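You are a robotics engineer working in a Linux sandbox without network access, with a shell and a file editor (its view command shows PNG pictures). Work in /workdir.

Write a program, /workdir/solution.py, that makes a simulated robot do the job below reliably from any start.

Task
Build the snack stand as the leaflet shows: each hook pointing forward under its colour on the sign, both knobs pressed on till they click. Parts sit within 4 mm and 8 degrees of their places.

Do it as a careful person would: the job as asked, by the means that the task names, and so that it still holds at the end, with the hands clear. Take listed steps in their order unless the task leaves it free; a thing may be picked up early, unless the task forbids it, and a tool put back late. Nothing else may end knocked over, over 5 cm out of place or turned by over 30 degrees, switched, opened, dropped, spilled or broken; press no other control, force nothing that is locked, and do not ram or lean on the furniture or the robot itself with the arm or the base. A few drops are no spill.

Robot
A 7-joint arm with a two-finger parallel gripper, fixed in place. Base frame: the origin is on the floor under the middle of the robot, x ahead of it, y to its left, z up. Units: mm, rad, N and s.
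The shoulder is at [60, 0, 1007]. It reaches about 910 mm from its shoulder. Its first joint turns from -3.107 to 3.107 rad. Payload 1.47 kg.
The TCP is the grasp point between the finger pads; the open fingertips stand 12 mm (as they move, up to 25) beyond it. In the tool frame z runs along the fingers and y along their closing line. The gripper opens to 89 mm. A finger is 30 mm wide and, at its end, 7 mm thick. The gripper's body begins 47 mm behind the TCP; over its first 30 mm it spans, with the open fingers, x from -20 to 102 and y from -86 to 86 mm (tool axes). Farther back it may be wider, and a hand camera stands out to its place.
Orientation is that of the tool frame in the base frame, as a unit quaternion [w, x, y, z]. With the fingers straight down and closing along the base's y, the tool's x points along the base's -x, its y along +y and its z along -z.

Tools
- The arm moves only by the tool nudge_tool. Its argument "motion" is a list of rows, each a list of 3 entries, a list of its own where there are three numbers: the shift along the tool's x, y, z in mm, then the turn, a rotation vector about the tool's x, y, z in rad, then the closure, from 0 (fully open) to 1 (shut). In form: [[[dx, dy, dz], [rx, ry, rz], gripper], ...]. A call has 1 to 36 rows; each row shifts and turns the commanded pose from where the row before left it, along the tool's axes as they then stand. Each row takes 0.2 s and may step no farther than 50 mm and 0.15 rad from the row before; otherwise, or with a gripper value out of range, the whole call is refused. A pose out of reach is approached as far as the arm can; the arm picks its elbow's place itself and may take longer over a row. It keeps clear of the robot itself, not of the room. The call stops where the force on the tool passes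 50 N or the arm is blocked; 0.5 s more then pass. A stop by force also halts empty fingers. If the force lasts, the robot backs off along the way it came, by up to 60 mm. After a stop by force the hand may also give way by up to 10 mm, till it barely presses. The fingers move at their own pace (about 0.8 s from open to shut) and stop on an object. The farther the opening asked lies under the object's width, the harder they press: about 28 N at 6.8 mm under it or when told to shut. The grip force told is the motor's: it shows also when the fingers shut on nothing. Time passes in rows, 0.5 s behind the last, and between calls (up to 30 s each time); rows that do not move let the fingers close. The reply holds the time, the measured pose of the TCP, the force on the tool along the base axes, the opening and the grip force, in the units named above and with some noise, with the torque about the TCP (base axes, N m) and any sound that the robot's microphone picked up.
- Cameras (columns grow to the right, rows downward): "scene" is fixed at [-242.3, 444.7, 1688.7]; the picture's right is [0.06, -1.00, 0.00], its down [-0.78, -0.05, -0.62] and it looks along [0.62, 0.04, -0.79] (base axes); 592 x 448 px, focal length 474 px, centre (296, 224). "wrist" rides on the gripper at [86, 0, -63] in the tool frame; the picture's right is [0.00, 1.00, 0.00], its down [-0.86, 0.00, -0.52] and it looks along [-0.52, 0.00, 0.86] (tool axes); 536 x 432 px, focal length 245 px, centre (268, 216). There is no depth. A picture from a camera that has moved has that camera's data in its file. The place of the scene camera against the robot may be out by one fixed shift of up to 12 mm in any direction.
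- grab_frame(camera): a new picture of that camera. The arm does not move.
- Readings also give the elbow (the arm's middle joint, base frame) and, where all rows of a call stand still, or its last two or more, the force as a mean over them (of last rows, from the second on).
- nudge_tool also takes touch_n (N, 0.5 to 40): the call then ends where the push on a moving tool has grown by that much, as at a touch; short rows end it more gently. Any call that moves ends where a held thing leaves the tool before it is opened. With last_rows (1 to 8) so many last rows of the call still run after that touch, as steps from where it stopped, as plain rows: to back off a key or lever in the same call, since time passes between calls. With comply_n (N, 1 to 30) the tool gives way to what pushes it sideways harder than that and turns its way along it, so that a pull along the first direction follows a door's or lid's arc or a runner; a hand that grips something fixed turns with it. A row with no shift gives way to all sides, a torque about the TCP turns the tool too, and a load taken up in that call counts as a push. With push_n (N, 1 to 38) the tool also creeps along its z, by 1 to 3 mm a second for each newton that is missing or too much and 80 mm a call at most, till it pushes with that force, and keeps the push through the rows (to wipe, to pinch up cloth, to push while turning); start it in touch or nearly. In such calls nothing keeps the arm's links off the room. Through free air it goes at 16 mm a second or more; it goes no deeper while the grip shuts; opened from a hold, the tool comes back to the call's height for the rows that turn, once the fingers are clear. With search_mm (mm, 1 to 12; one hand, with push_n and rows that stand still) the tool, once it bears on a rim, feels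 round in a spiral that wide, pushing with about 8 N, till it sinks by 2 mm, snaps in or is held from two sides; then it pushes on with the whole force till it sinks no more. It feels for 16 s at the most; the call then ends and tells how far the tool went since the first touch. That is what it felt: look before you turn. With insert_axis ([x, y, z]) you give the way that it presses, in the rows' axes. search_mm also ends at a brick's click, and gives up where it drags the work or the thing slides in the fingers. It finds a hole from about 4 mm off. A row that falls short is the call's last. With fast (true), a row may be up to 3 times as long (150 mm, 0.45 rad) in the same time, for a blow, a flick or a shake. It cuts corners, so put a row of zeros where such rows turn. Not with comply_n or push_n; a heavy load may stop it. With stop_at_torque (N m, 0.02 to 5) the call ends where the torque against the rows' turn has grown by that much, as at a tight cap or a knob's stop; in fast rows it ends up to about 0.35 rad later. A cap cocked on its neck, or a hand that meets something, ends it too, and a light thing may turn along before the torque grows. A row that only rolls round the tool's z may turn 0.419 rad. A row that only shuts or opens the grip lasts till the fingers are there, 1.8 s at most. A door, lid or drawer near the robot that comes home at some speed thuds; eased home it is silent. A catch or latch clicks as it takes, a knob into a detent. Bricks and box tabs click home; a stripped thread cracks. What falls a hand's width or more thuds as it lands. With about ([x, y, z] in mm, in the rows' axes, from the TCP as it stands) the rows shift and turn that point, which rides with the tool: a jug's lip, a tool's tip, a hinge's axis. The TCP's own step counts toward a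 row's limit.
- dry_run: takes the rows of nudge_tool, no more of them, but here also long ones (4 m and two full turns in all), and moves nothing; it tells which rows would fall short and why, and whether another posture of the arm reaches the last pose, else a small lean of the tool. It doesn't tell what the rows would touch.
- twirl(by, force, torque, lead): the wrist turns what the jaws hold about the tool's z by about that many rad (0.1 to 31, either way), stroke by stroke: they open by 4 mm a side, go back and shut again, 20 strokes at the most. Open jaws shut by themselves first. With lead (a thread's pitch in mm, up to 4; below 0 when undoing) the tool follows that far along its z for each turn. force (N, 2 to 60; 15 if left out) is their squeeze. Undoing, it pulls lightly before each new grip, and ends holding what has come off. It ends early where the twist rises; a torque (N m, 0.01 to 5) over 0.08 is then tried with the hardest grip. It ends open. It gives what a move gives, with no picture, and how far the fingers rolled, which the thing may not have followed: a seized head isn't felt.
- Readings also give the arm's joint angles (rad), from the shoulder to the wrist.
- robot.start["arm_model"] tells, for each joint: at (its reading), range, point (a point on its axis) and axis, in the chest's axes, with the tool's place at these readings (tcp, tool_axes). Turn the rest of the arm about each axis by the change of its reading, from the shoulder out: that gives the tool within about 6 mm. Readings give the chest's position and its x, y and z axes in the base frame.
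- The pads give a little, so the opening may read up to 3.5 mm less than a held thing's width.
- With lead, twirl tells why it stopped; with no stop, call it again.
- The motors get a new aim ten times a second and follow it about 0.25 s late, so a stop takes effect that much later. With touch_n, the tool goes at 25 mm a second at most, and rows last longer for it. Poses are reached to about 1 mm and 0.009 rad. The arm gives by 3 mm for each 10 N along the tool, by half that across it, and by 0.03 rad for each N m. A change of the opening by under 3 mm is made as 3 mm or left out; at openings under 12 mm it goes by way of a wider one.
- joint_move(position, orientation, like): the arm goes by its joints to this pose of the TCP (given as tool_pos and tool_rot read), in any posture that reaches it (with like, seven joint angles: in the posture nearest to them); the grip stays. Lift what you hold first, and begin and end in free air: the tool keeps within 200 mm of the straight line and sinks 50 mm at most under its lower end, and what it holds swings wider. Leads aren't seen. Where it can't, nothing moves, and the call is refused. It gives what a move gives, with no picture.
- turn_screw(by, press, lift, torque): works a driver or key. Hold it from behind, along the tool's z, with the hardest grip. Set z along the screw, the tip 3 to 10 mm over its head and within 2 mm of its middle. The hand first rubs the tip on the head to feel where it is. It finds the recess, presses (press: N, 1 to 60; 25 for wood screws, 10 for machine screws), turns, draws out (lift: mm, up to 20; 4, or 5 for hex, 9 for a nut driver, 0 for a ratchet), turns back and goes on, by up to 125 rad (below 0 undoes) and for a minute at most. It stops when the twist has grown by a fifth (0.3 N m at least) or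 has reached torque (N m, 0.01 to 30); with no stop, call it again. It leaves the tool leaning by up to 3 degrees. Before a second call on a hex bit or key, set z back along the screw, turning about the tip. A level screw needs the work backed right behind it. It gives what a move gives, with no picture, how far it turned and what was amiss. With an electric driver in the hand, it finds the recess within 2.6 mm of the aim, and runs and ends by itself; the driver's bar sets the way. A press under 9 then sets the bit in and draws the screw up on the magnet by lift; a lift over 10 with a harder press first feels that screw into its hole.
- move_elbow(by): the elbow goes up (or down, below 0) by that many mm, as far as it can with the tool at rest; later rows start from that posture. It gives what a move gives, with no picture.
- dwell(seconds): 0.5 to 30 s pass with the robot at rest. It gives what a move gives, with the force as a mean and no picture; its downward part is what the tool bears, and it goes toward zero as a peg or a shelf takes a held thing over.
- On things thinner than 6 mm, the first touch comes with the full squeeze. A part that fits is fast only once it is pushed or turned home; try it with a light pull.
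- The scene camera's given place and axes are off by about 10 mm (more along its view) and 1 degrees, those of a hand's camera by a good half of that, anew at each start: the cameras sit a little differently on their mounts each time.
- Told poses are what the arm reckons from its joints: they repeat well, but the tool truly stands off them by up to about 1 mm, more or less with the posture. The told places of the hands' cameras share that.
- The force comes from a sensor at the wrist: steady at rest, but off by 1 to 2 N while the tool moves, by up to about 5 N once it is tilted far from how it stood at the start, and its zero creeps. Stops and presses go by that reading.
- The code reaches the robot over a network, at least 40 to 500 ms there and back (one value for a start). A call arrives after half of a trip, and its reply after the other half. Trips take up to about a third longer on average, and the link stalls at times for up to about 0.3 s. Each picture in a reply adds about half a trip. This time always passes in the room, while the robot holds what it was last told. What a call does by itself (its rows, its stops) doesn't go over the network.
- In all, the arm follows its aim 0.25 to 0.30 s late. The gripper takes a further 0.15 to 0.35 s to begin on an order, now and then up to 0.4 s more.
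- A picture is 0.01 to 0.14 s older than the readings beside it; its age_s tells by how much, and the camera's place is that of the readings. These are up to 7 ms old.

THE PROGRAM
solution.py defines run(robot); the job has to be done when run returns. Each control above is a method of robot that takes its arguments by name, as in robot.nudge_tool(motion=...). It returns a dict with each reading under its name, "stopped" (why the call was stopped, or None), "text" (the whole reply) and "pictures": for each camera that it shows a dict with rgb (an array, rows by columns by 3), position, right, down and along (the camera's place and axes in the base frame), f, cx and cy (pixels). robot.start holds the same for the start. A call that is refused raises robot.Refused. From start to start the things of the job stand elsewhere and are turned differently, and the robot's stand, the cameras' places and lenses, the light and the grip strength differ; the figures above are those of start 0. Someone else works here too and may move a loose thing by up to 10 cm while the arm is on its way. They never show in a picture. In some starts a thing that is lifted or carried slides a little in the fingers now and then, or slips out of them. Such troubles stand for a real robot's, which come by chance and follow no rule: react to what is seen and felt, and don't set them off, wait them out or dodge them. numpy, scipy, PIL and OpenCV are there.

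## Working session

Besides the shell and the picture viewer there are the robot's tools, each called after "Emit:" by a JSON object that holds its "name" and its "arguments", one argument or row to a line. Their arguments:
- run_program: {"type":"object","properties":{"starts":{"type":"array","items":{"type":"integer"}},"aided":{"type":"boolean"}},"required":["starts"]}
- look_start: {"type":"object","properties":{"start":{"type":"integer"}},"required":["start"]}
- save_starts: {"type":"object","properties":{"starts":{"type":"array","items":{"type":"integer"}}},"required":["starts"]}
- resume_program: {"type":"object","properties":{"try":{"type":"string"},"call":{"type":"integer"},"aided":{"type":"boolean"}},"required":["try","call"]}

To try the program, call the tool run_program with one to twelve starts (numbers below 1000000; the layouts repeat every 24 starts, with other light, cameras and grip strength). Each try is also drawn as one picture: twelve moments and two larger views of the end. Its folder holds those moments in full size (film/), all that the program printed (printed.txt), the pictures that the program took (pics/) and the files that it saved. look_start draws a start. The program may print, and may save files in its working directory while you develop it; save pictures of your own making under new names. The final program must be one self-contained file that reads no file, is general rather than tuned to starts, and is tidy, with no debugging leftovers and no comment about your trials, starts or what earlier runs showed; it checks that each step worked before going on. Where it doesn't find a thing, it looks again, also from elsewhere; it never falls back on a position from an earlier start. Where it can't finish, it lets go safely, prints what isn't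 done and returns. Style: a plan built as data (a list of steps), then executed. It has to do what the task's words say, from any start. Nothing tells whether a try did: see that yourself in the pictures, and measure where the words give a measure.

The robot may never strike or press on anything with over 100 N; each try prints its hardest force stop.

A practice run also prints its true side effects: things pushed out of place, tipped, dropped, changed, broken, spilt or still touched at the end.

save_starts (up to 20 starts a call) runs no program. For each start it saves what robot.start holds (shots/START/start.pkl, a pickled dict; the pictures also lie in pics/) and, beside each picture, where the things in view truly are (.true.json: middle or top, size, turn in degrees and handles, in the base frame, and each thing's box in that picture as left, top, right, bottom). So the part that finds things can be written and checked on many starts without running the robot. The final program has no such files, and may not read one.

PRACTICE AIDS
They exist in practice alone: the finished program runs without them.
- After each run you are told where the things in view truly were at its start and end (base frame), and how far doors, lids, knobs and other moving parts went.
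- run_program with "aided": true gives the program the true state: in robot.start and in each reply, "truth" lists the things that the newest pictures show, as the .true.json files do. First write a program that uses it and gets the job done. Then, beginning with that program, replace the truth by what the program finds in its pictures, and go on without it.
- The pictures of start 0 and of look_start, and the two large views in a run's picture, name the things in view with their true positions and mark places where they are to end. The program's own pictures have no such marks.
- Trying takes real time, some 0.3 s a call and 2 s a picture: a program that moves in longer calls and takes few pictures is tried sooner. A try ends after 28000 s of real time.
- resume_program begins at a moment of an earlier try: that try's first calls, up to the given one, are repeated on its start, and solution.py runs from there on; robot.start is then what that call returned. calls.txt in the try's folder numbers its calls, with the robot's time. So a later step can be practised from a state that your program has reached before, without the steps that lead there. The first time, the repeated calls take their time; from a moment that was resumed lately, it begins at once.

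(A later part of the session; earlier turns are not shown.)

```bash
cd /workdir/dev; cat p0_geom.py p1_shape.py p2_parts.py
```

```text
"""Builds the snack stand: posts, rail, hooks, sign and knobs, in the leaflet's order.

Things are found by fitting the edges of their models to the pictures. Grips, routes and
viewpoints are chosen against the same models. Units are mm, rad and N; poses are 4 x 4 matrices.
"""

import copy
import itertools
import math
from contextlib import suppress
from dataclasses import dataclass, field
from functools import cache, cached_property, reduce
from typing import Callable

import cv2
import numpy as np
from scipy.spatial.transform import Rotation

# ---------------------------------------------------------------- geometry

X, Y, UP = np.eye(3)
FINGERS_DOWN = np.diag([1.0, -1.0, -1.0])


def norm(v):
    return np.linalg.norm(v, axis=-1)


def dot(a, b):
    return (a * b).sum(-1)


def unit(v):
    return np.asarray(v, float) / np.maximum(norm(v), 1e-12)[..., None]


def wrap(angle):
    return (angle + math.pi) % math.tau - math.pi


def around(count):
    """So many angles, evenly spread over a full turn."""
    return np.arange(count) * math.tau / count


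def turn(vector):
    return Rotation.from_rotvec(vector).as_matrix()


def rotvec(matrix):
    return Rotation.from_matrix(matrix[..., :3, :3]).as_rotvec()


def frame(origin=(0, 0, 0), axes=None):
    pose = np.eye(4)
    pose[:3, 3] = origin
    if axes is not None:
        pose[:3, :3] = axes
    return pose


def spin(angle, axis=UP):
    return frame(axes=turn(axis * angle))


inverse = np.linalg.inv


def apply(pose, points):
    return np.asarray(points, float) @ pose[:3, :3].T + pose[:3, 3]


def shifted(pose, by):
    moved = np.array(pose)
    moved[..., :3, 3] += by
    return moved


def turned_about(pose, point, angle):
    """A pose turned about the vertical through one of its points."""
    pivot = apply(pose, point)
    return frame(pivot) @ spin(angle) @ frame(-pivot) @ pose


def bearing_of(v):
    return math.atan2(v[1], v[0])


def swing(start, end):
    """The shortest turn from one direction to another, as a rotation vector."""
    hinge = np.cross(start, end)
    return (unit(hinge) if norm(hinge) > 1e-9 else X) * math.atan2(norm(hinge), dot(start, end))


def tool_axes(bearing, tilt=0.0):
    """Camera side towards the bearing, fingers swung that way from straight down by tilt."""
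    return turn(UP * bearing) @ turn(-Y * tilt) @ FINGERS_DOWN


# ---------------------------------------------------------------- shapes

SKIN = 0.2


class Block:
    """A box between two corners."""

    def __init__(self, low, high):
        self.low, self.high = np.array(low, float), np.array(high, float)

    def corners(self):
        return np.array([np.where(k, self.high, self.low) for k in np.ndindex(2, 2, 2)])

    def prisms(self):
        return [(frame((self.low + self.high) / 2), [*(self.high - self.low) / 2, 0])]

    def outline(self, eye):
        c = self.corners()
        return [c[[i, i + bit]] for i in range(8) for bit in (1, 2, 4) if not i & bit]

    def hides(self, points, eye):
        ray = eye - points
        ray[np.abs(ray) < 1e-9] = 1e-9
        a, b = (self.low + SKIN - points) / ray, (self.high - SKIN - points) / ray
        return np.maximum(np.minimum(a, b).max(1), 0) < np.minimum(np.maximum(a, b).min(1), 1)


class Turned:
    """A solid of revolution; the profile lists (height, radius) along the axis."""

    def __init__(self, base, profile, axis=UP, rims=None):
        self.base, self.axis, self.profile = np.array(base, float), unit(axis), profile
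        self.rims = profile if rims is None else rims
        self.side = unit(np.cross(self.axis, [0.36, 0.8, 0.1]))
        self.spans = [(a, b) for a, b in zip(profile, profile[1:]) if b[0] > a[0]]

    def circle(self, height, radius, count=25):
        angle = np.linspace(0, math.tau, count)[:, None]
        across = np.cos(angle) * self.side + np.sin(angle) * np.cross(self.axis, self.side)
        return self.base + height * self.axis + radius * across

    def corners(self):
        return np.vstack([self.circle(h, r, 13) for h, r in self.profile])

    def prisms(self):
        axes = turn(swing(UP, self.axis))
        return [(frame(self.base + self.axis * (h0 + h1) / 2, axes), [0, 0, (h1 - h0) / 2, max(r0, r1)])
                for (h0, r0), (h1, r1) in self.spans]

    def outline(self, eye):
        lines = [self.circle(h, r) for h, r in self.rims]
        height = (eye - self.base) @ self.axis
        out = eye - self.base - height * self.axis
        for (h0, r0), (h1, r1) in self.spans:
            cos = (r0 + (r1 - r0) * (height - h0) / (h1 - h0)) / max(norm(out), 1e-9)
            if abs(cos) < 1:
                for sin in (math.sqrt(1 - cos * cos), -math.sqrt(1 - cos * cos)):
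                    way = cos * unit(out) + sin * np.cross(self.axis, unit(out))
                    lines.append(self.base + np.outer([h0, h1], self.axis) + np.outer([r0, r1], way))
        return lines

    def hides(self, points, eye):
        start, ray = points - self.base, eye - points
        h, rise = start @ self.axis, ray @ self.axis + 1e-9
        start, ray = start - np.outer(h, self.axis), ray - np.outer(rise, self.axis)
        hidden = np.zeros(len(points), bool)
        for (h0, r0), (h1, r1) in self.spans:
            slope = (r1 - r0) / (h1 - h0)
            ta, tb = (h0 + SKIN - h) / rise, (h1 - SKIN - h) / rise
            t0, t1 = np.maximum(np.minimum(ta, tb), 0), np.minimum(np.maximum(ta, tb), 1)
            radius, growth = r0 - SKIN + slope * (h - h0), slope * rise
            a = dot(ray, ray) - growth ** 2 + 1e-12
            b = dot(start, ray) - radius * growth
            c = dot(start, start) - radius ** 2
            for t in (t0, t1, np.clip(-b / a, t0, t1)):
                hidden |= (t0 < t1) & (a * t * t + 2 * b * t + c < 0)
        return hidden


@dataclass
class Hull:
    """Boxes and cylinders to keep apart: their frames, and their half sizes with their radius."""
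    frames: np.ndarray
    sizes: np.ndarray

    def __add__(self, other):
        return Hull(np.concatenate([self.frames, other.frames]), np.concatenate([self.sizes, other.sizes]))

    def at(self, pose):
        return Hull(pose @ self.frames, self.sizes)

    @cached_property
    def bounds(self):
        return self.sizes[:, :3] + self.sizes[:, 3:] * [1, 1, 0]

    def gaps(self, poses, other, far=20.0):
        """The gap to the other hull, up to far, when this one is carried to each of the poses."""
        frames = np.reshape(poses, (-1, 1, 4, 4)) @ self.frames
        back = inverse(other.frames)[:, :3]
        local = (frames[..., 3] @ back.reshape(-1, 4).T).reshape(*frames.shape[:2], len(back), 3)
        rough = norm(np.maximum(np.abs(local) - other.bounds, 0)) - norm(self.bounds)[:, None]
        pose, own, its = np.nonzero(rough < far)
        a, b = frames[pose, own, :3].swapaxes(1, 2), other.frames[its, :3].swapaxes(1, 2)
        crosses = np.cross(a[:, :3, None], b[:, None, :3]).reshape(-1, 9, 3)
        ways = unit(np.concatenate([a[:, :3], b[:, :3], crosses + 1e-6], 1))
        room = np.abs(dot(ways, (a - b)[:, 3:]))
        for axes, size in ((a[:, :3], self.sizes[own]), (b[:, :3], other.sizes[its])):
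            cos = np.abs(ways @ axes.swapaxes(1, 2))
            room -= dot(cos, size[:, None, :3]) + size[:, 3:] * np.sqrt(np.maximum(1 - cos[..., 2] ** 2, 0))
        gaps = np.full(len(frames), far)
        np.minimum.at(gaps, pose, room.max(1, initial=-np.inf))
        return gaps


class Shape:
    """Solids, marks (polylines) that show on their faces, and rough solids with no known edges."""

    def __init__(self, solids, marks=(), rough=()):
        self.solids, self.bulk = list(solids), [*solids, *rough]
        self.marks = [np.array(m, float) for m in marks]
        self.corners = np.vstack([s.corners() for s in self.bulk])
        self.middle = (self.corners.min(0) + self.corners.max(0)) / 2
        self.radius = norm(self.corners - self.middle).max()
        self.hull = Hull(*map(np.array, zip(*(p for s in self.bulk for p in s.prisms()))))

    def outline(self, eye, pitch):
        """Points along the edges seen from the eye, pitch radians apart, with their tangents."""
        points, tangents = [np.zeros((0, 3))], [np.zeros((0, 3))]
        for line in [e for s in self.solids for e in s.outline(eye)] + self.marks:
            legs = np.diff(line, axis=0)
            sight = line[:-1] + legs / 2 - eye
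            seen = norm(np.cross(legs, sight)) / dot(sight, sight)
            run = np.r_[0, np.cumsum(seen + 1e-9)]
            count = min(int(run[-1] / pitch + 0.3), 40)
            at = (np.arange(count) + 0.5) * run[-1] / max(count, 1)
            leg = np.searchsorted(run, at) - 1
            points.append(line[leg] + legs[leg] * ((at - run[leg]) / np.diff(run)[leg])[:, None])
            tangents.append(unit(legs[leg]))
        return np.vstack(points), np.vstack(tangents)

    def hides(self, points, eye):
        near = norm(np.cross(unit(points - eye), self.middle - eye)) < self.radius
        if near.any():
            near[near] = np.any([solid.hides(points[near], eye) for solid in self.bulk], 0)
        return near


def ring(centre, radius):
    return Turned(centre, [(0, radius)]).circle(0, radius)


# ---------------------------------------------------------------- the kit
# The board's frame has its origin in the middle of its top, x to the right and y to the back.

BOARD_HALF, BOARD_THICKNESS = np.array([440.0, 160.0]), 9.0
PLATE_LOW, PLATE_HIGH = np.array([-144.7, -14.5, 0]), np.array([144.7, 129.3, 5])
STAND_Y, SOCKET_TOP = 100.0, 37.5
POST_LENGTH, POST_SHOULDER = 263.0, 160.0
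RAIL_HEIGHT, SIGN_HEIGHT, KNOB_LENGTH = 22.0, 70.0, 28.0
HOOK_CROWN, HOOK_HEIGHT = 12.0, 30.0
SIDES, FIELDS = (-125.0, 125.0), (-78.0, 0.0, 78.0)

POSTS_KEPT = [(230, 110, 0), (320, 110, 0)]
HOOKS_KEPT = [(210, 20, 45), (290, 20, 45), (370, 20, 45)]
SIGN_KEPT = (-295, 60, 0)

POST_SEAT = 5.5
RAIL_SEAT = POST_SEAT + POST_SHOULDER
SIGN_SEAT = RAIL_SEAT + RAIL_HEIGHT
HOOK_SEAT = SIGN_SEAT + HOOK_CROWN
KNOB_SEAT = SIGN_SEAT + SIGN_HEIGHT


def field_border(x):
    return [(x + side * 35.7, -2.5, z) for side, z in ((-1, 21.5), (1, 21.5), (1, 66), (-1, 66), (-1, 21.5))]


def rectangle(low, high):
    return [(a[0], b[1], 0) for a, b in ((low, low), (high, low), (high, high), (low, high), (low, low))]


def holders(y, gap, height):
    return [Block((x - 7, y + side * (gap + 2.5) - 2.5, 0), (x + 7, y + side * (gap + 2.5) + 2.5, height))
            for x in (-385, -205) for side in (-1, 1)]


def ground(points):
    """The height of the table, the board or the foot's plate at points of the board's frame."""
    flat = points[..., :2]
    on_plate = ((flat > PLATE_LOW[:2]) & (flat < PLATE_HIGH[:2])).all(-1)
    return np.where((np.abs(flat) < BOARD_HALF).all(-1), on_plate * PLATE_HIGH[2], -BOARD_THICKNESS)


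SLABS = Shape([Block((*-BOARD_HALF, -BOARD_THICKNESS), (*BOARD_HALF, 0)), Block(PLATE_LOW, PLATE_HIGH)],
              rough=[Block((-700, -300, -40), (700, 500, -BOARD_THICKNESS))])
FIXTURES = Shape([Block((-440, 152, 0), (440, 160, 25)), Block((180, 16, 0), (400, 24, 33)),
                  *(Turned(at, [(0, 16), (30, 16)]) for at in POSTS_KEPT),
                  *(Turned((x, STAND_Y, 0), [(PLATE_HIGH[2], 14), (SOCKET_TOP, 14)]) for x in SIDES),
                  *holders(-70, 5, 10), *holders(60, 3, 30)],
                 rough=[Block((-700, 330, 0), (700, 500, 600))])
BOARD = Shape(SLABS.solids + FIXTURES.solids,
              [ring((x, STAND_Y, SOCKET_TOP), r) for x in SIDES for r in (8.3, 10.1)])
BOARD_PLAN = Shape([], [rectangle(-BOARD_HALF, (440, 152)), *[rectangle(PLATE_LOW, PLATE_HIGH)] * 2],
                   [Block((*-BOARD_HALF, -BOARD_THICKNESS), (*BOARD_HALF, -1))])
LEAFLET = Shape([Block((-210, 0, 0), (210, 2, 303))], rough=[Block((-208, 3, 20), (208, 50, 298))])
LEAFLET_AT = frame((-342, 172, -8), turn(-X * 0.52))

POST = Shape([Turned((0, 0, 0), [(0, 7.8), (POST_SHOULDER, 7.8), (POST_SHOULDER, 3.9), (257, 3.9),
                                 (POST_LENGTH, 1.4)],
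                     rims=[(0, 7.8), (POST_SHOULDER, 7.8), (POST_LENGTH, 1.4)])])
RAIL = Shape([Block((-117, -4.2, 0), (117, 4.2, RAIL_HEIGHT)),
              *(Turned((x, 0, 0), [(0, 9), (RAIL_HEIGHT, 9)]) for x in SIDES)],
             [ring((x, 0, z), 4.2) for x in SIDES for z in (0, RAIL_HEIGHT)])
HOOK = Shape([Block((-10.8, -9.6, -HOOK_CROWN), (10.8, 9.6, 0)),
              Block((-10.8, -9.6, -HOOK_HEIGHT), (10.8, -5, -1)),
              Block((-10.8, 5, -HOOK_HEIGHT), (10.8, 9.6, -1)),
              Turned((0, -9.6, -20.4), [(0, 1.3), (78, 1.3)], -Y, []),
              Turned((0, -87.6, -20.4), [(0, 1.3), (13.4, 1.3)], (0, -12, 6), [(13.4, 1.3)])])
SIGN = Shape([Block((-117, -2.4, 20.5), (117, 2.4, 69.5)),
              *(Turned((x, 0, 0), [(0, 9.3), (SIGN_HEIGHT, 9.3)]) for x in SIDES)],
             [*(ring((x, 0, z), 4.6) for x in SIDES for z in (0, SIGN_HEIGHT)), *map(field_border, FIELDS)])
KNOB = Shape([Turned((0, 0, 0), [(0, 9), (9.5, 9), (13, 11.3), (22.7, 11.3), (KNOB_LENGTH, 6.3)],
                     rims=[(0, 9), (22.7, 11.3), (KNOB_LENGTH, 6.3)])],
             [ring((0, 0, 0), 5)])

# ---------------------------------------------------------------- the hand, in the tool frame

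FULL_OPENING = 88.8
HAND_BODY = [Block((-22, -50, -80), (22, 50, -46)), Block((-34, -50, -150), (34, 50, -80)),
             Block((-50, -19, -120), (-22, 19, -78)), Turned((0, 0, 0), [(-300, 55), (-150, 55)])]
HAND_CAMERA = [Block((74, -14, -92), (104, 14, -52)), Block((30, -6, -122), (76, 6, -78))]
FINGER = ((15, 7, 0, 9), (15, 13, 9, 40), (12, 24, 36, 55), (7, 48, 52, 100))


def finger_reach(opening):
    """How far the fingertips stand beyond the TCP."""
    return 25 - 13 * (opening / FULL_OPENING) ** 2


def fingers(narrow, wide):
    """Blocks round all that the fingers sweep between two openings."""
    blocks = []
    for (half_width, thickness, front, back), side in itertools.product(FINGER, (-1, 1)):
        inner, outer = sorted((side * narrow / 2, side * (wide / 2 + thickness)))
        blocks.append(Block((-half_width, inner, finger_reach(wide) - back),
                            (half_width, outer, finger_reach(narrow) - front)))
    return blocks


@cache
def hand_hull(narrow, wide, back=0):
    """All that the hand sweeps between two openings, and as it draws back by so much."""
    camera = [Block(block.low - back * UP, block.high) for block in HAND_CAMERA]
    return Shape([], rough=HAND_BODY + camera + fingers(narrow, wide)).hull
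```

```bash
cd /workdir/dev; cat p3_vision.py p4_scan.py
```

```text
# ---------------------------------------------------------------- seeing

def sample(image, pixels, order=cv2.INTER_LINEAR):
    return cv2.remap(image, np.asarray(pixels, np.float32), None, order, borderMode=cv2.BORDER_REPLICATE)


def slopes_of(image):
    return [cv2.Scharr(image, -1, *way, scale=1 / 32) for way in ((1, 0), (0, 1))]


def clearness_of(across, along, gain):
    """From 0 to 1: how surely a picture that changes so, across and along a line, has an edge there."""
    clear = np.maximum(across - 1.2 * along, 0) * gain
    return clear ** 2 / (clear ** 2 + 1)


@dataclass(eq=False)
class Body:
    """A shape at a pose in the room or, when held, in the tool frame."""
    shape: Shape
    pose: np.ndarray
    held: bool = False

    def seen_in(self, view):
        return view.tool @ self.pose if self.held else self.pose

    @property
    def middle(self):
        return apply(self.pose, self.shape.middle)

    @property
    def hull(self):
        return self.shape.hull.at(self.pose)


@dataclass(eq=False)
class Mount:
    """How a camera truly sits, in the frame in which it is said to sit."""
    pose: np.ndarray = field(default_factory=frame)


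class Camera:
    """A camera at some moment, with the tool's pose and opening at that moment."""

    def __init__(self, picture, mount, tool, opening):
        axes = np.array([picture[k] for k in ("right", "down", "along")], float).T
        self.told = frame(picture["position"], Rotation.from_matrix(axes).as_matrix())
        self.focal, self.centre = float(picture["f"]), np.array([picture["cx"], picture["cy"]]) - 0.5
        self.size = np.array(np.shape(picture["rgb"])[1::-1])
        self.mount, self.tool = mount, tool
        self.hand = Body(Shape([], rough=HAND_BODY + fingers(opening - 1, opening + 2)), frame(), True)

    @property
    def pose(self):
        return self.told @ self.mount.pose

    @property
    def eye(self):
        return self.pose[:3, 3]

    def carried_to(self, tool):
        moved = copy.copy(self)
        moved.tool, moved.told = tool, tool @ inverse(self.tool) @ self.told
        return moved

    def project(self, points):
        local = apply(inverse(self.pose), points)
        return local[..., :2] / np.maximum(local[..., 2:], 1e-3) * self.focal + self.centre

    def on_level(self, pixels, height):
        flat = (pixels - self.centre) / self.focal
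        rays = np.concatenate([flat, np.ones_like(flat[..., :1])], -1) @ self.pose[:3, :3].T
        return self.eye + rays * (height - self.eye[2]) / np.minimum(rays[..., 2:], -1e-3)

    def shows(self, points, others=()):
        """Which of the points lie in the picture, hidden neither by the hand nor by the others."""
        pixels = self.project(points)
        clear = ((pixels > 3) & (pixels < self.size - 4)).all(1)
        for body in [self.hand, *others]:
            into = inverse(body.seen_in(self))
            clear[clear] = ~body.shape.hides(apply(into, points[clear]), apply(into, self.eye))
        return clear


class View(Camera):
    """A camera with its picture."""

    def __init__(self, picture, mount, tool, opening):
        super().__init__(picture, mount, tool, opening)
        self.rgb = np.asarray(picture["rgb"], np.float32)
        self.soft = cv2.GaussianBlur(self.rgb, (0, 0), 0.8)
        self.gain = 1 / (0.035 * cv2.GaussianBlur(self.rgb.mean(2), (0, 0), 5) + 1.2)
        self.slopes = slopes_of(self.soft)

    def edges(self, body, others=(), spacing=3.0):
        """The body's visible edge points: in the room, in the picture, and their normals there."""
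        pose = body.seen_in(self)
        points, tangents = body.shape.outline(apply(inverse(pose), self.eye), spacing / self.focal)
        points, tangents = apply(pose, points), tangents @ pose[:3, :3].T
        clear = self.shows(points, [body, *(o for o in others if o is not body)])
        points, tangents = points[clear], tangents[clear]
        pixels = self.project(points)
        along = unit(self.project(points + 0.1 * tangents) - pixels)
        return points, pixels, along[:, ::-1] * [1, -1]

    def crossings(self, pixels, normals, reach):
        """Offsets along the normals at which the picture has edges, and their clearness."""
        steps = np.arange(-reach - 1, reach + 2.0)
        lines = pixels[:, None] + steps[:, None] * normals[:, None]
        gx, gy = (sample(s, lines, cv2.INTER_CUBIC) for s in self.slopes)
        nx, ny = normals[:, 0, None, None], normals[:, 1, None, None]
        across, along = (np.sqrt((g ** 2).mean(2)) for g in (gx * nx + gy * ny, gx * ny - gy * nx))
        before, here, after = across[:, :-2], across[:, 1:-1], across[:, 2:]
        offsets = steps[1:-1] + np.clip((after - before) / (4 * here - 2 * (before + after) + 1e-9), -0.5, 0.5)
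        clearness = clearness_of(here, along[:, 1:-1], sample(self.gain, pixels[:, None]))
        return offsets, (here >= before) * (here > after) * clearness

    def sensitivity(self, points, normals, pivot, axes):
        """Pixels moved along the normals for a shift along, and a turn about, the axes."""
        local = apply(inverse(self.pose), points)
        push = np.c_[normals, -dot(normals, local[:, :2]) / local[:, 2]] * (self.focal / local[:, 2:])
        push = push @ self.pose[:3, :3].T
        return np.c_[push @ axes, np.cross(points - pivot, push) @ axes]


class Freedom:
    """How far a body or a mount may be off: shifts (mm) and turns (rad) in axes at a pivot."""

    def __init__(self, owner, shifts=(0, 0, 0), turns=(0, 0, 0), pivot=(0, 0, 0), axes=None):
        self.owner, self.start = owner, owner.pose
        self.hub = frame(apply(owner.pose, pivot), owner.pose[:3, :3] if axes is None else axes)
        spread = np.r_[shifts, turns].astype(float)
        self.spread = np.diag(spread)[:, spread > 0]

    def set(self, amounts):
        step = self.spread @ amounts
        self.owner.pose = self.hub @ frame(step[:3], turn(step[3:])) @ inverse(self.hub) @ self.start
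        self.pivot = apply(self.hub, step[:3])

    def effect(self, view, body, points, normals):
        if self.owner is view.mount:
            base, sign = view.told, -1
        else:
            base, sign = view.tool if body.held else frame(), self.owner is body
        axes = base[:3, :3] @ self.hub[:3, :3]
        return sign * view.sensitivity(points, normals, apply(base, self.pivot), axes) @ self.spread


def agreement(moves, offsets, clearness, blur):
    return clearness * np.exp(-0.5 * ((offsets - moves[:, None]) / blur) ** 2)


def settle(slopes, offsets, clearness, known, step, blurs):
    """Robust least squares from a first step; gives the step and how well the edges then agree."""
    for blur in blurs:
        votes = agreement(slopes @ step, offsets, clearness, blur)
        total = votes.sum(1) + 1e-9
        weighted = slopes.T * (total / (total + 0.5) / blur ** 2)
        step = np.linalg.solve(weighted @ slopes + np.eye(len(step)),
                               weighted @ ((votes * offsets).sum(1) / total) - known)
    score = agreement(slopes @ step, offsets, clearness, blurs[-1]).max(1).sum()
    return step, score - 0.5 * norm(known + step) ** 2


def promising_steps(slopes, offsets, clearness, reach, count):
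    """The best of many trial steps, scored against widened edges."""
    blur = max(1.2, reach / 8)
    grid = np.arange(-reach - 1, reach + 2)
    table = np.stack([agreement(np.full(len(slopes), g), offsets, clearness, blur).max(1) for g in grid], 1)
    table[:, [0, -1]] = 0
    rows = np.arange(0, len(slopes), 1 + len(slopes) // 500)
    random = np.random.default_rng(0)
    steps = np.zeros((1, slopes.shape[1]))
    for width in (1.0, 0.4, 0.15):
        seeds = steps[random.integers(len(steps), size=1500)]
        steps = np.vstack([steps, seeds + width * random.normal(size=seeds.shape)])
        cells = np.clip(np.rint(steps @ slopes[rows].T).astype(int) + reach + 1, 0, len(grid) - 1)
        steps = steps[np.argsort(0.5 * (steps ** 2).sum(1) - table[rows, cells].sum(1))[:40]]
    return steps[::len(steps) // count], blur


def fit(views, bodies, freedoms, others=(), reach=8):
    """Moves what is free until the bodies' edges lie on those of the pictures."""
    sizes = np.cumsum([f.spread.shape[1] for f in freedoms])
    amounts = np.zeros(sizes[-1])
    for span in (reach, 4, 3, 0):
        for freedom, part in zip(freedoms, np.split(amounts, sizes[:-1])):
            freedom.set(part)
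        found = []
        for view in views if span else ():
            for body in bodies:
                points, pixels, normals = view.edges(body, [*bodies, *others])
                if len(points):
                    slopes = np.hstack([f.effect(view, body, points, normals) for f in freedoms])
                    found.append((slopes, *view.crossings(pixels, normals, span)))
        if not found:
            break
        slopes, offsets, clearness = (np.vstack(column) for column in zip(*found))
        steps, blurs = [0 * amounts], [1.2, 0.9, 0.8, 0.8]
        if span > 4:
            steps, blur = promising_steps(slopes, offsets, clearness, span, 5)
            blurs = np.geomspace(blur, 1.0, 6)
        tries = [settle(slopes, offsets, clearness, amounts, step, blurs) for step in steps]
        amounts = amounts + max(tries, key=lambda t: t[1])[0]


def support(views, body, others=()):
    """The share of a body's visible edges that the pictures bear out, and the count of points."""
    marks = [np.zeros(0)]
    for view in views:
        points, pixels, normals = view.edges(body, others)
        if len(points):
            marks.append(agreement(np.zeros(len(points)), *view.crossings(pixels, normals, 2), 0.8).max(1))
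    marks = np.concatenate(marks)
    return marks.sum() / (len(marks) + 5), len(marks)


# ---------------------------------------------------------------- searching pictures

DIRECTIONS, LAYER, UNSEEN = 8, 6.0, 0.15


def unexplained(view, known, height):
    """A mask of the picture: 1 where a level shows, away from the edges of the known bodies."""
    grid = np.dstack(np.meshgrid(*(np.arange(1.5, n, 4) for n in view.size)))
    free = view.shows(view.on_level(grid, height).reshape(-1, 3), known).reshape(grid.shape[:2])
    mask = cv2.resize(free.astype(np.float32), tuple(view.size), interpolation=cv2.INTER_NEAREST)
    for body in known:
        _, pixels, normals = view.edges(body, known)
        dashes = pixels[:, None] + normals[:, None, ::-1] * [[4, -4], [-4, 4]]
        cv2.polylines(mask, list(np.rint(dashes).astype(np.int32)), False, 0, 3)
    return mask


def edge_sheet(views, masks, points, pool):
    """How clearly each of a grid of points lies on an edge, for each direction of the edge's normal."""
    total, weight = 0.1 * UNSEEN, 0.1
    widen = np.ones((pool | 1, pool | 1), np.uint8)
    for view, mask in zip(views, masks):
        pixels = view.project(points)
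        gx, gy = slopes_of(sample(view.soft, pixels))
        xx, xy, yy = (cv2.transform(a * b, np.full((1, 3), 1 / 3)) for a, b in ((gx, gx), (gx, gy), (gy, gy)))
        gain, seen = sample(view.gain, pixels), sample(mask, pixels)
        layers = []
        for k in range(DIRECTIONS):
            cos, sin = math.cos(k * math.pi / DIRECTIONS), math.sin(k * math.pi / DIRECTIONS)
            power = xx * cos ** 2 + xy * (2 * cos * sin) + yy * sin ** 2
            across, along = np.sqrt(np.abs(power)), np.sqrt(np.abs(xx + yy - power))
            line = np.zeros((3, 3), np.uint8)
            line[1 + round(sin), 1 + round(cos)] = line[1 - round(sin), 1 - round(cos)] = 1
            ridge = (across >= cv2.dilate(across, line)) * clearness_of(across, along, gain) * seen
            layers.append(cv2.dilate(ridge, widen)[::pool, ::pool])
        total, weight = total + np.array(layers), weight + cv2.dilate(seen, widen)[::pool, ::pool]
    return total / weight


def plan_view(shape, rest, spacing, most=80):
    """Edge points and their tangents, of a shape that lies in a rest pose and is seen from above."""
    eye = apply(inverse(rest), 1e4 * UP)
    points, tangents = shape.outline(eye, spacing / 1e4)
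    seen = np.nonzero(~shape.hides(points, eye))[0]
    seen = seen[np.linspace(0, len(seen) - 1, min(most, len(seen))).astype(int)]
    return apply(rest, points[seen]), tangents[seen] @ rest[:3, :3].T


def scan(views, known, shape, rests, base, area, cell, pool=2, relief=ground, count=3):
    """The likeliest poses, with their scores, of a shape that rests within an area of the base frame."""
    step = cell * pool
    rim = math.ceil(shape.radius / step) + 1
    low, high = np.array(area, float)
    columns, rows = ((high - low) // step + 1).astype(int)
    grid = np.dstack(np.meshgrid(*(np.arange(-rim * pool, (n + rim) * pool) * cell for n in (columns, rows)), 0.0))
    grid[..., :2] += low
    grid[..., 2] = relief(grid)
    masks = [unexplained(view, known, base[2, 3] + 8) for view in views]
    sheets, found = {}, []
    for rest in rests:
        points, tangents = plan_view(shape, rest, cell)
        layers = np.rint(points[:, 2] / LAYER).astype(int)
        for layer in set(layers) - set(sheets):
            sheets[layer] = edge_sheet(views, masks, apply(base, grid + layer * LAYER * UP), pool)
        best, best_yaw = np.zeros((2, rows, columns), np.float32)
        for yaw in around(max(24, round(4 * shape.radius / step))):
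            cells = np.rint(apply(spin(yaw), points)[:, :2] / step).astype(int) + rim
            normals = np.arctan2(tangents[:, 1], tangents[:, 0]) + yaw + math.pi / 2
            ways = np.rint(normals / math.pi * DIRECTIONS).astype(int) % DIRECTIONS
            score = np.zeros_like(best)
            for layer, way, (x, y) in zip(layers, ways, cells):
                score += sheets[layer][way, y:y + rows, x:x + columns]
            best_yaw[score > best] = yaw
            best = np.maximum(best, score)
        for _ in range(count):
            y, x = np.unravel_index(best.argmax(), best.shape)
            place = frame(grid[(y + rim) * pool, (x + rim) * pool]) @ spin(best_yaw[y, x])
            found.append((best[y, x] / len(points), base @ place @ rest))
            cv2.circle(best, (int(x), int(y)), round(max(16, shape.radius / 4) / step), 0, -1)
    return sorted(found, key=lambda f: -f[0])
```

```bash
cd /workdir/dev; cat p5_plan.py
```

```text
# ---------------------------------------------------------------- the arm's reach

SHOULDER = np.array([60.0, 0.0, 1007.0])
UPPER_ARM, FOREARM, FOREARM_KINK, WRIST_OFFSET, HAND_LENGTH = 297.6, 351.1, 0.2225, 76.0, 246.8
FOREARM_HULL = Shape([Turned((0, 0, 0), [(-260, 60), (50, 60)])]).hull


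def forearm_of(tools):
    """The forearm's frames with the elbow up: at the wrist, z along the forearm, x its upper side."""
    z = tools[..., :3, 2]
    hub = tools[..., :3, 3] - HAND_LENGTH * z - SHOULDER
    wrist = hub
    for _ in range(4):
        span, out = norm(wrist), unit(wrist * [1, 1, 0])
        cos = (span ** 2 + FOREARM ** 2 - UPPER_ARM ** 2) / (2 * span * FOREARM)
        pitch = (np.arcsin(wrist[..., 2] / span) - np.arccos(np.clip(cos, -1, 1)) - FOREARM_KINK)[..., None]
        along, top = np.cos(pitch) * out + np.sin(pitch) * UP, np.cos(pitch) * UP - np.sin(pitch) * out
        way = np.where(dot(z, top) > 0, -1, 1)[..., None]
        wrist = hub - WRIST_OFFSET * unit(way * (along - dot(along, z)[..., None] * z) + 0.02 * top)
    frames = np.array(tools)
    frames[..., :3, :] = np.stack([top, np.cross(along, top), along, wrist + SHOULDER], -1)
    return frames


def strain(tools):
    """How awkward poses of the tool are for the arm: 0 is easy, inf is out of the question."""
    forearm = forearm_of(tools)
    wrist = forearm[..., :3, 3] - SHOULDER
    span = norm(wrist)
    berth = norm(np.maximum(wrist, [-np.inf, -np.inf, 0])) + 0.3 * np.minimum(wrist[..., 2], 0)
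    up, aside, along = np.moveaxis((tools[..., None, :3, 2] @ forearm[..., :3, :3])[..., 0, :], -1, 0)
    twist = np.arctan2(np.abs(aside), np.abs(up) + 0.1)
    bend = np.copysign(np.arccos(np.clip(along, -1, 1)), -up)
    roll = np.arccos(np.clip(dot((tools - forearm)[..., :3, 3], tools[..., :3, 0]) / WRIST_OFFSET, -1, 1))
    raised = np.where(twist < 1, -bend, 0)
    cost = sum(np.maximum(excess, 0) ** 2 for excess in (
        (span - 590) / 50, (300 - berth) / 130, twist / 1.2, (0.5 - np.abs(bend)) / 0.7, (raised - 0.8) / 0.7,
        (roll - 1.5) / 1.4))
    return np.where((span < 644) & (berth > 150) & (raised < 1.55) & (roll < 3), cost, np.inf)


def tilt_of(tools):
    return np.arccos(np.clip(-tools[..., 2, 2], -1, 1))


class World:
    """What the arm has to keep clear of. The slabs count as a little lower: fingers may come close to them."""

    def __init__(self, board, bodies):
        self.board = board
        self.things = sum((body.hull for body in bodies), FIXTURES.hull.at(board))
        self.hull = self.things + SLABS.hull.at(shifted(board, -2 * UP))

    def room(self, hull, tools, far=20.0):
        """The gap that a hull in the tool frame and the forearm keep, at each of the poses."""
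        return np.minimum(hull.gaps(tools, self.hull, far), FOREARM_HULL.gaps(forearm_of(tools), self.hull, far))

    def heights(self, poses, points):
        """How high points that are carried to each of the poses stand over the ground."""
        poses = inverse(self.board) @ poses
        local = points @ poses[..., :3, :3].swapaxes(-1, -2) + poses[..., None, :3, 3]
        return local[..., 2] - ground(local)

    def clear_height(self, shape, pose, room=4.0):
        """How far a part has to rise from a pose to be clear of all else."""
        heights = np.arange(0.0, 160, 2)
        gaps = shape.hull.gaps(np.array([shifted(pose, h * UP) for h in heights]), self.hull)
        return heights[np.argmax(np.r_[gaps[:-1], room] >= room)]


# ---------------------------------------------------------------- grips

APPROACH, STANDOFF, HAND_ROOM, AWKWARD = 45, 10, 3.0, 7.0
PAD_SPOTS = [((aside, 0, depth), cost + abs(aside) / 25) for aside in (0, -7, 7)
             for depth, cost in ((17, 0), (12, 0.1), (9, 0.3), (6, 0.9))]


@dataclass(eq=False)
class Pinch:
    """A spot of a part that the pads may close on, and the side that the camera had best be on.

    Room is how much wider the fingers open; skew is how far their closing may turn the part.
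    """
    point: tuple
    across: np.ndarray
    width: float
    cost: float = 0.0
    camera: tuple = (0, 0, 0)
    angles: int = 24
    room: float = 12
    skew: float = 0.0

    def hull(self, wider=0, back=0):
        return hand_hull(self.width, self.width + self.room + wider, back)

    def grips(self, shape):
        """Poses of the tool in the part's frame, and their costs."""
        hub = frame(self.point, turn(swing(Y, self.across)))
        ways = np.array([hub @ spin(flip) @ spin(angle, Y) for flip in around(2)
                         for angle in around(self.angles)])
        spots = np.array([frame(spot - finger_reach(self.width) * UP) for spot, _ in PAD_SPOTS])
        grips = (ways[:, None] @ spots).reshape(-1, 4, 4)
        costs = self.cost + np.tile([cost for _, cost in PAD_SPOTS], len(ways)) - grips[:, :3, 0] @ self.camera
        clear = hand_hull(self.width + 6, self.width + self.room, APPROACH).gaps(grips, shape.hull) > 2
        return grips[clear], costs[clear]


@dataclass(eq=False)
class Kind:
    """A kind of part. Ups point up as it lies; twins are the turns that leave it the same."""
    name: str
    shape: Shape
    weight: float
    balance: tuple
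    pinches: list
    ups: list
    twins: np.ndarray = field(default_factory=lambda: frame()[None])

    @cached_property
    def grips(self):
        return [(pinch, *pinch.grips(self.shape)) for pinch in self.pinches]

    @cached_property
    def rests(self):
        """How it may lie on a level at height 0, with its middle over the origin."""
        poses = [frame(axes=turn(swing(unit(up), UP))) for up in self.ups]
        lows = [apply(pose, self.shape.corners)[:, 2].min() for pose in poses]
        return [shifted(pose, -np.r_[apply(pose, self.shape.middle)[:2], low]) for pose, low in zip(poses, lows)]


ROUND = np.array([spin(angle) for angle in around(48)])
END_FOR_END = np.array([spin(a) @ over for a in around(2)
                        for over in (frame(), frame(RAIL_HEIGHT * UP) @ spin(math.pi, X))])


def bar_pinches(*sections):
    """Pinches along a bar, for each (height, way across, width, cost); the camera is best over the nearer end."""
    return [Pinch((x, 0, z), across, width, cost + abs(abs(x) - 39) / 60, X * np.sign(x) * 0.25)
            for x in (-39, 39, 0, -70, 70, -98, 98) for z, across, width, cost in sections]


POSTS = Kind("post", POST, 1.2, (0, 0, 100),
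             [Pinch((0, 0, 228), Y, 8), Pinch((0, 0, 135), Y, 15.6, 0.3), Pinch((0, 0, 100), Y, 15.6, 0.4)],
             [X], ROUND)
RAILS = Kind("rail", RAIL, 1.5, (0, 0, 11),
             bar_pinches((6, Y, 8.4, 0), (16, Y, 8.4, 0), (11, UP, RAIL_HEIGHT, 0.5)), [UP, Y], END_FOR_END)
HOOKS = Kind("hook", HOOK, 0.3, (0, -6, -13),
             [Pinch((x, 0, -4), Y, 19.2, abs(x) / 10) for x in (0, -5, 5)] + [Pinch((0, 0, -8), X, 21.6, 0.5)],
             [X, -X, -Y, (0, 0.08, 1), (0, 0.1, -1)])
SIGNS = Kind("sign", SIGN, 0.7, (0, 0, 42),
             bar_pinches((50, Y, 4.8, 0), (35, Y, 4.8, 0.2), (45, UP, 49, 0.5)), [UP, -Y, Y])
KNOBS = Kind("knob", KNOB, 0.1, (0, 0, 17),
             [Pinch((0, 0, 18), Y, 22.6, cost, angles=48, room=room, skew=skew)
              for cost, room, skew in ((0, 12, 0), (1.5, 7, 0), (2, 12, 0.3), (2, 12, -0.3))],
             [X, UP, -UP, (1, 0, -1)], ROUND)


def handling(kind, pinch, grips, places, world, rise):
    """The tool's poses and their costs, for each grip on the part at each place and up from there."""
    tools = places @ grips[:, None]
    lever = places[:, :3, :3] @ np.subtract(kind.balance, pinch.point)
    torque = kind.weight * dot(np.cross(lever, UP), tools[..., :3, 1])
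    spread = (pinch.width + pinch.room) / 2 + 7
    tips = np.array([(x, y, finger_reach(pinch.width)) for x in (-15, 15) for y in (-spread, spread)])
    left = (tilt_of(tools) < 1.7) & (world.heights(tools, tips).min(-1) > 0.5)
    costs = np.where(left, 0.4 * tilt_of(tools) ** 2 + (torque / 110) ** 2, np.inf)
    costs[left] += np.max([strain(at) for at in (tools[left], tools[left] @ frame(-APPROACH * UP),
                                                 shifted(tools[left], rise * UP))], 0)
    costs[costs > np.sort(costs, 1)[:, :8].max(1, keepdims=True)] = np.inf
    gaps = np.full(costs.shape, np.inf)
    for height in np.linspace(0, rise, 2 + int(rise / 40)):
        left = np.isfinite(costs) & (gaps > HAND_ROOM)
        hand = pinch.hull(back=APPROACH * (height == 0))
        gaps[left] = np.minimum(gaps[left], world.room(hand, shifted(tools[left], height * UP), 12))
    return tools, np.where(gaps > HAND_ROOM, costs + (1 - np.minimum(gaps, 12) / 12) ** 2, np.inf)


@dataclass
class Transfer:
    """A way to take a part from where it is to a goal."""
    cost: float = np.inf
    pinch: Pinch = None
    grip: np.ndarray = None
    take: np.ndarray = None
    goal: np.ndarray = None


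def cost_of(transfer):
    return transfer.cost


def best_transfer(kind, pose, goals, world):
    rises = [world.clear_height(kind.shape, at) + STANDOFF for at in (pose, goals[0])]
    best = Transfer()
    for pinch, grips, costs in kind.grips:
        if costs.min(initial=np.inf) < best.cost:
            places = turned_about(pose, pinch.point, pinch.skew) @ kind.twins
            takes, taking = handling(kind, pinch, grips, places, world, rises[0])
            rows = np.nonzero(costs + taking.min(1) < best.cost)[0]
            putting = handling(kind, pinch, grips[rows], goals, world, rises[1])[1]
            for row, put in zip(rows, putting):
                total = costs[row] + taking[row].min() + put.min()
                if total < best.cost:
                    best = Transfer(total, pinch, grips[row], takes[row, taking[row].argmin()], goals[put.argmin()])
    return best


def halts(kind, rest, world):
    """Free places on the board where a part may be put down in a rest pose."""
    spots = itertools.product((-100, -55, -130), (0, 100, -100, -300, 300))
    poses = np.array([frame((x, y, 3)) @ spin(yaw) @ rest for y, x in spots for yaw in around(8)])
    flat = np.array([(ground(apply(pose, kind.shape.corners)) == 0).all() for pose in poses])
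    poses = world.board @ poses[flat]
    gaps = kind.shape.hull.gaps(poses, world.things, 45)
    return poses[np.argsort(-gaps, kind="stable")[:min(8, (gaps > 15).sum())]]


def best_detour(kind, pose, goals, world, later, extra=()):
    """A transfer to the halt from which the goals are easiest to reach in a later world; its cost is of both."""
    places = [*(place for rest in kind.rests for place in halts(kind, rest, world)), *extra]
    best = Transfer()
    for first in sorted((best_transfer(kind, pose, place[None], world) for place in places), key=cost_of):
        if first.cost < best.cost:
            first.cost += 1 + min(best_transfer(kind, first.goal, goals, later).cost, 30)
            best = min(best, first, key=cost_of)
    return best


def pressing_pose(point, world):
    """The easiest pose, or None, in which the flat side of the shut fingers lies on a point."""
    tools = np.array([frame(point, tool_axes(bearing, math.pi / 2 - 0.03)) @ frame((15, 0, -11))
                      for bearing in around(36)])
    costs = np.maximum(strain(tools), strain(shifted(tools, 15 * UP)))
    costs[world.room(hand_hull(0, 0), tools) < 10] = np.inf
    return tools[costs.argmin()] if np.isfinite(costs.min()) else None


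# ---------------------------------------------------------------- routes and viewpoints

ROUTE_ROOM = 16.0


def lean_and_roll(tool):
    """The tool's swing from straight down, and its camera's bearing against that of the arm."""
    lean = swing(-UP, tool[:3, 2])
    heading = bearing_of(tool[:3, 3] - SHOULDER)
    return np.r_[lean, heading + wrap(bearing_of(turn(-lean) @ tool[:3, 0]) - heading)]


def between(start, end, stride):
    """Poses from start to end; the roll goes the way that keeps the last joint in its range."""
    first, last = lean_and_roll(start), lean_and_roll(end)
    if abs(wrap(last[3] - first[3])) < 0.3:
        last[3] = first[3] + wrap(last[3] - first[3])
    way = end[:3, 3] - start[:3, 3]
    count = max(1, math.ceil(max(norm(way) / stride, norm(last - first) / 0.1)))
    shares = np.arange(1, count + 1)[:, None] / count
    angles = first + shares * (last - first)
    poses = np.tile(start, (count, 1, 1))
    poses[:, :3, :3] = turn(angles[:, :3]) @ turn(angles[:, 3:] * UP) @ FINGERS_DOWN
    return shifted(poses, shares * way)


def distance(a, b, lever=150):
    """How far apart poses are, with their turn counted at the end of a lever."""
    return norm(a[..., :3, 3] - b[..., :3, 3]) + lever * norm(rotvec(inverse(a) @ b))


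def ways_out(pose, board):
    """Ways up and towards the board's front from a pose: their lengths and their corners."""
    depth = apply(inverse(board), pose[:3, 3])[1]
    lanes = {0, *(max(depth - y, 0) for y in (-10, -100, -170))}
    for rise, ahead in itertools.product((0, 30, 70, 130, 210, 300), lanes):
        for first in {rise, min(rise, 15) if ahead else rise}:
            shifts = [0 * UP, first * UP, first * UP - ahead * board[:3, 1], rise * UP - ahead * board[:3, 1]]
            yield 1.2 * rise + ahead + (first < rise), [shifted(pose, by) for by in shifts]


def route(start, end, hull, world):
    """The corners of the shortest clear way, which may rise and go round by the front; or None."""
    ends, known = [(pose, world.room(hull, pose)[0] - 1) for pose in (start, end)], {}

    def room_along(a, b):
        """The least gap on a straight leg, where it is less than the ends of the route account for."""
        key = a.tobytes() + b.tobytes()
        if key not in known:
            poses = between(a, b, 14)
            due = np.min([gap + 0.2 * np.maximum(distance(pose, poses) - 35, 0) for pose, gap in ends], 0)
            easy = (np.isfinite(strain(poses)) | (distance(start, poses) < 60)).all()
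            gaps = world.room(hull, poses) if easy else -np.inf * np.ones(len(poses))
            known[key] = gaps[gaps < due].min(initial=np.inf)
        return known[key]

    ways = []
    for (there, out), (again, back) in itertools.product(ways_out(start, world.board), ways_out(end, world.board)):
        a, b = out[-1], back[-1]
        length = there + again + norm(a[:3, 3] - b[:3, 3])
        ways.append((length, out, [a, b], back[::-1]))
        ways += [(length + 60, out, [a, frame(p[:3, 3], q[:3, :3]), b], back[::-1]) for p, q in ((a, b), (b, a))]
    ways.sort(key=lambda way: way[0])
    for room, (_, out, across, back) in itertools.product((ROUTE_ROOM, ROUTE_ROOM / 2), ways):
        if all(room_along(a, b) > room for part in (out, back, across) for a, b in itertools.pairwise(part)):
            return [b for a, b in itertools.pairwise(out + across + back) if distance(a, b) > 0.01] or [end]
    return None


def viewpoints(camera, target, others, hull, world, nearest, earlier, side):
    """Poses of the tool that show a body well, from a side, and unlike the earlier eyes; best first."""
    lens, heading = inverse(camera.tool) @ camera.pose, bearing_of(target.middle - SHOULDER)
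    tools, costs = [], []
    for roll, tilt, high, far in itertools.product(np.linspace(-1.5, 1.5, 7), (0, 0.3, 0.6, 0.9), (0, 0.35),
                                                   (1, 1.35, 1.8)):
        axes = tool_axes(heading + roll, tilt)
        spot = apply(lens, nearest * far * unit([0, -high, 1]))
        tools.append(frame(target.middle - axes @ spot, axes))
        sight = unit(axes @ (spot - lens[:3, 3]))
        novelty = min([norm(swing(target.middle - eye, sight)) for eye in earlier], default=0.9)
        costs.append(math.log(far) - min(novelty, 0.9) + (novelty < 0.1) + 3 * dot(sight, side))
    tools = np.array(tools)
    costs = np.where(world.room(hull, tools, 30) > 22, costs + strain(tools), np.inf)
    order = [k for k in np.argsort(costs)[:40] if np.isfinite(costs[k])]
    for k in order:
        there = camera.carried_to(tools[k])
        points = apply(target.pose, target.shape.outline(apply(inverse(target.pose), there.eye), 0.03)[0])
        costs[k] += 3 * (1 - there.shows(points, others).mean())
    return [tools[k] for k in sorted(order, key=lambda k: costs[k])]
```

```bash
cd /workdir/dev; cat p6_arm.py
```

```text
# ---------------------------------------------------------------- the arm

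class Trouble(Exception):
    """A step did not go as it should."""


class FellShort(Trouble):
    """The arm could not take a pose."""


class Missing(Trouble):
    """A search of the whole table was in vain."""


def pose_in(reply):
    w, x, y, z = reply["tool_rot"]
    return frame(reply["tool_pos"], Rotation.from_quat([x, y, z, w]).as_matrix())


def blend(a, b, share):
    step = inverse(a) @ b
    return a @ frame(share * step[:3, 3], turn(share * rotvec(step)))


class Arm:
    """The robot's controls in terms of poses. Aim is the commanded pose, as well as it is known."""

    def __init__(self, robot):
        self.robot, self.closure, self.clicked = robot, 0.0, False
        self.mount, self.lens, self.bias = Mount(), None, frame()
        self.note(robot.start)

    def note(self, reply):
        self.reply, self.opening, self.joints = reply, reply["opening"], np.array(reply["joint angles"])
        self.aim = self.pose = pose_in(reply) @ self.bias
        self.listen(reply)

    def listen(self, reply):
        sounds = " ".join(line for line in reply["text"].splitlines() if line.startswith("heard"))
        self.clicked |= "snap" in sounds or "click" in sounds

    def nudge(self, steps, **options):
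        rows = [[step[:3, 3].tolist(), rotvec(step).tolist(), self.closure] for step in steps]
        try:
            self.note(self.robot.nudge_tool(motion=rows, **options))
        except self.robot.Refused as refusal:
            raise Trouble(str(refusal)) from refusal
        return self.reply["stopped"] or ""

    def run_rows(self, poses, **options):
        """Tells whether the rows ran to their end; only a touch that was asked for may end them early."""
        stopped = self.nudge([inverse(a) @ b for a, b in zip([self.aim, *poses], poses)], **options)
        if stopped and "as much as was asked" not in stopped:
            raise Trouble(stopped)
        if "out of reach" in self.reply["text"] or (not stopped and distance(self.pose, poses[-1]) > 20):
            raise FellShort("the arm fell short")
        if not stopped:
            self.aim = blend(poses[-1], self.pose, 0.5)
        return not stopped

    def move(self, goal, stride=30.0, **options):
        """Goes to a pose in a straight line; tells whether it got there without a touch."""
        poses = between(self.aim, goal, stride)
        return all(self.run_rows(poses[i:i + 36], **options) for i in range(0, len(poses), 36))

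    def rise(self, height, stride, **options):
        return self.move(shifted(self.aim, height * UP), stride, **options)

    def line_up(self, goal, points, tolerance=0.8):
        """Trims the tool's pose till the points (tool frame) stand over their places at the goal."""
        for _ in range(4):
            if norm((apply(self.pose, points) - apply(goal, points))[:, :2]).max() < tolerance:
                break
            self.move(goal, stride=8, touch_n=6)

    def bear_down(self, force):
        """Presses straight down with a force for a while."""
        self.nudge([frame()] * 12, push_n=force, insert_axis=(-self.pose[2, :3]).tolist())

    def change_posture(self, goal, joints):
        """Goes by the joints to a pose, in the posture nearest to the given one; tells whether it could."""
        goal = goal @ inverse(self.bias)
        x, y, z, w = Rotation.from_matrix(goal[:3, :3]).as_quat()
        try:
            self.note(self.robot.joint_move(position=goal[:3, 3].tolist(), orientation=[w, x, y, z],
                                            like=np.asarray(joints, float).tolist()))
        except self.robot.Refused:
            return False
        return not self.reply["stopped"]

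    def swing_to(self, goal):
        """Goes by the joints to a pose, and ends with the elbow up."""
        return self.change_posture(goal, [bearing_of(goal[:3, 3] - SHOULDER), -0.3, 0, 2, 0, 1.3, 0])

    @property
    def twist(self):
        """How far the joints have wound away from the posture with the elbow up."""
        facing = bearing_of(forearm_of(self.pose)[:3, 3] - SHOULDER)
        return np.abs(self.joints[0:5:2] - [facing, 0, 0]).max()

    def straighten(self):
        """Brings a leaning elbow back up in small steps, with the tool nearly at rest."""
        for _ in range(3):
            if 0.35 < abs(self.joints[2]) < 1.5 and abs(self.joints[5]) > 0.25:
                step = np.clip(self.joints[2], -0.45, 0.45) * np.array([1, 0, -1, 0, 0, 0, 0])
                self.change_posture(self.pose, self.joints + step)

    def set_opening(self, opening):
        closure = float(np.clip(1 - opening / FULL_OPENING, 0, 1))
        if closure != self.closure:
            self.closure = closure
            self.run_rows([self.aim])

    def picture(self, camera, mount):
        reply = self.robot.grab_frame(camera=camera)
        self.listen(reply)
        return View(reply["pictures"][camera], mount, self.pose, self.opening)

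    def look(self):
        """A wrist picture. Its told place is finer than the tool's, so the tool's pose follows it."""
        view = self.picture("wrist", self.mount)
        if self.lens is not None:
            view.tool = view.told @ inverse(self.lens)
            change = inverse(self.pose) @ view.tool
            self.pose, self.aim, self.bias = view.tool, self.aim @ change, self.bias @ change
        return view
```

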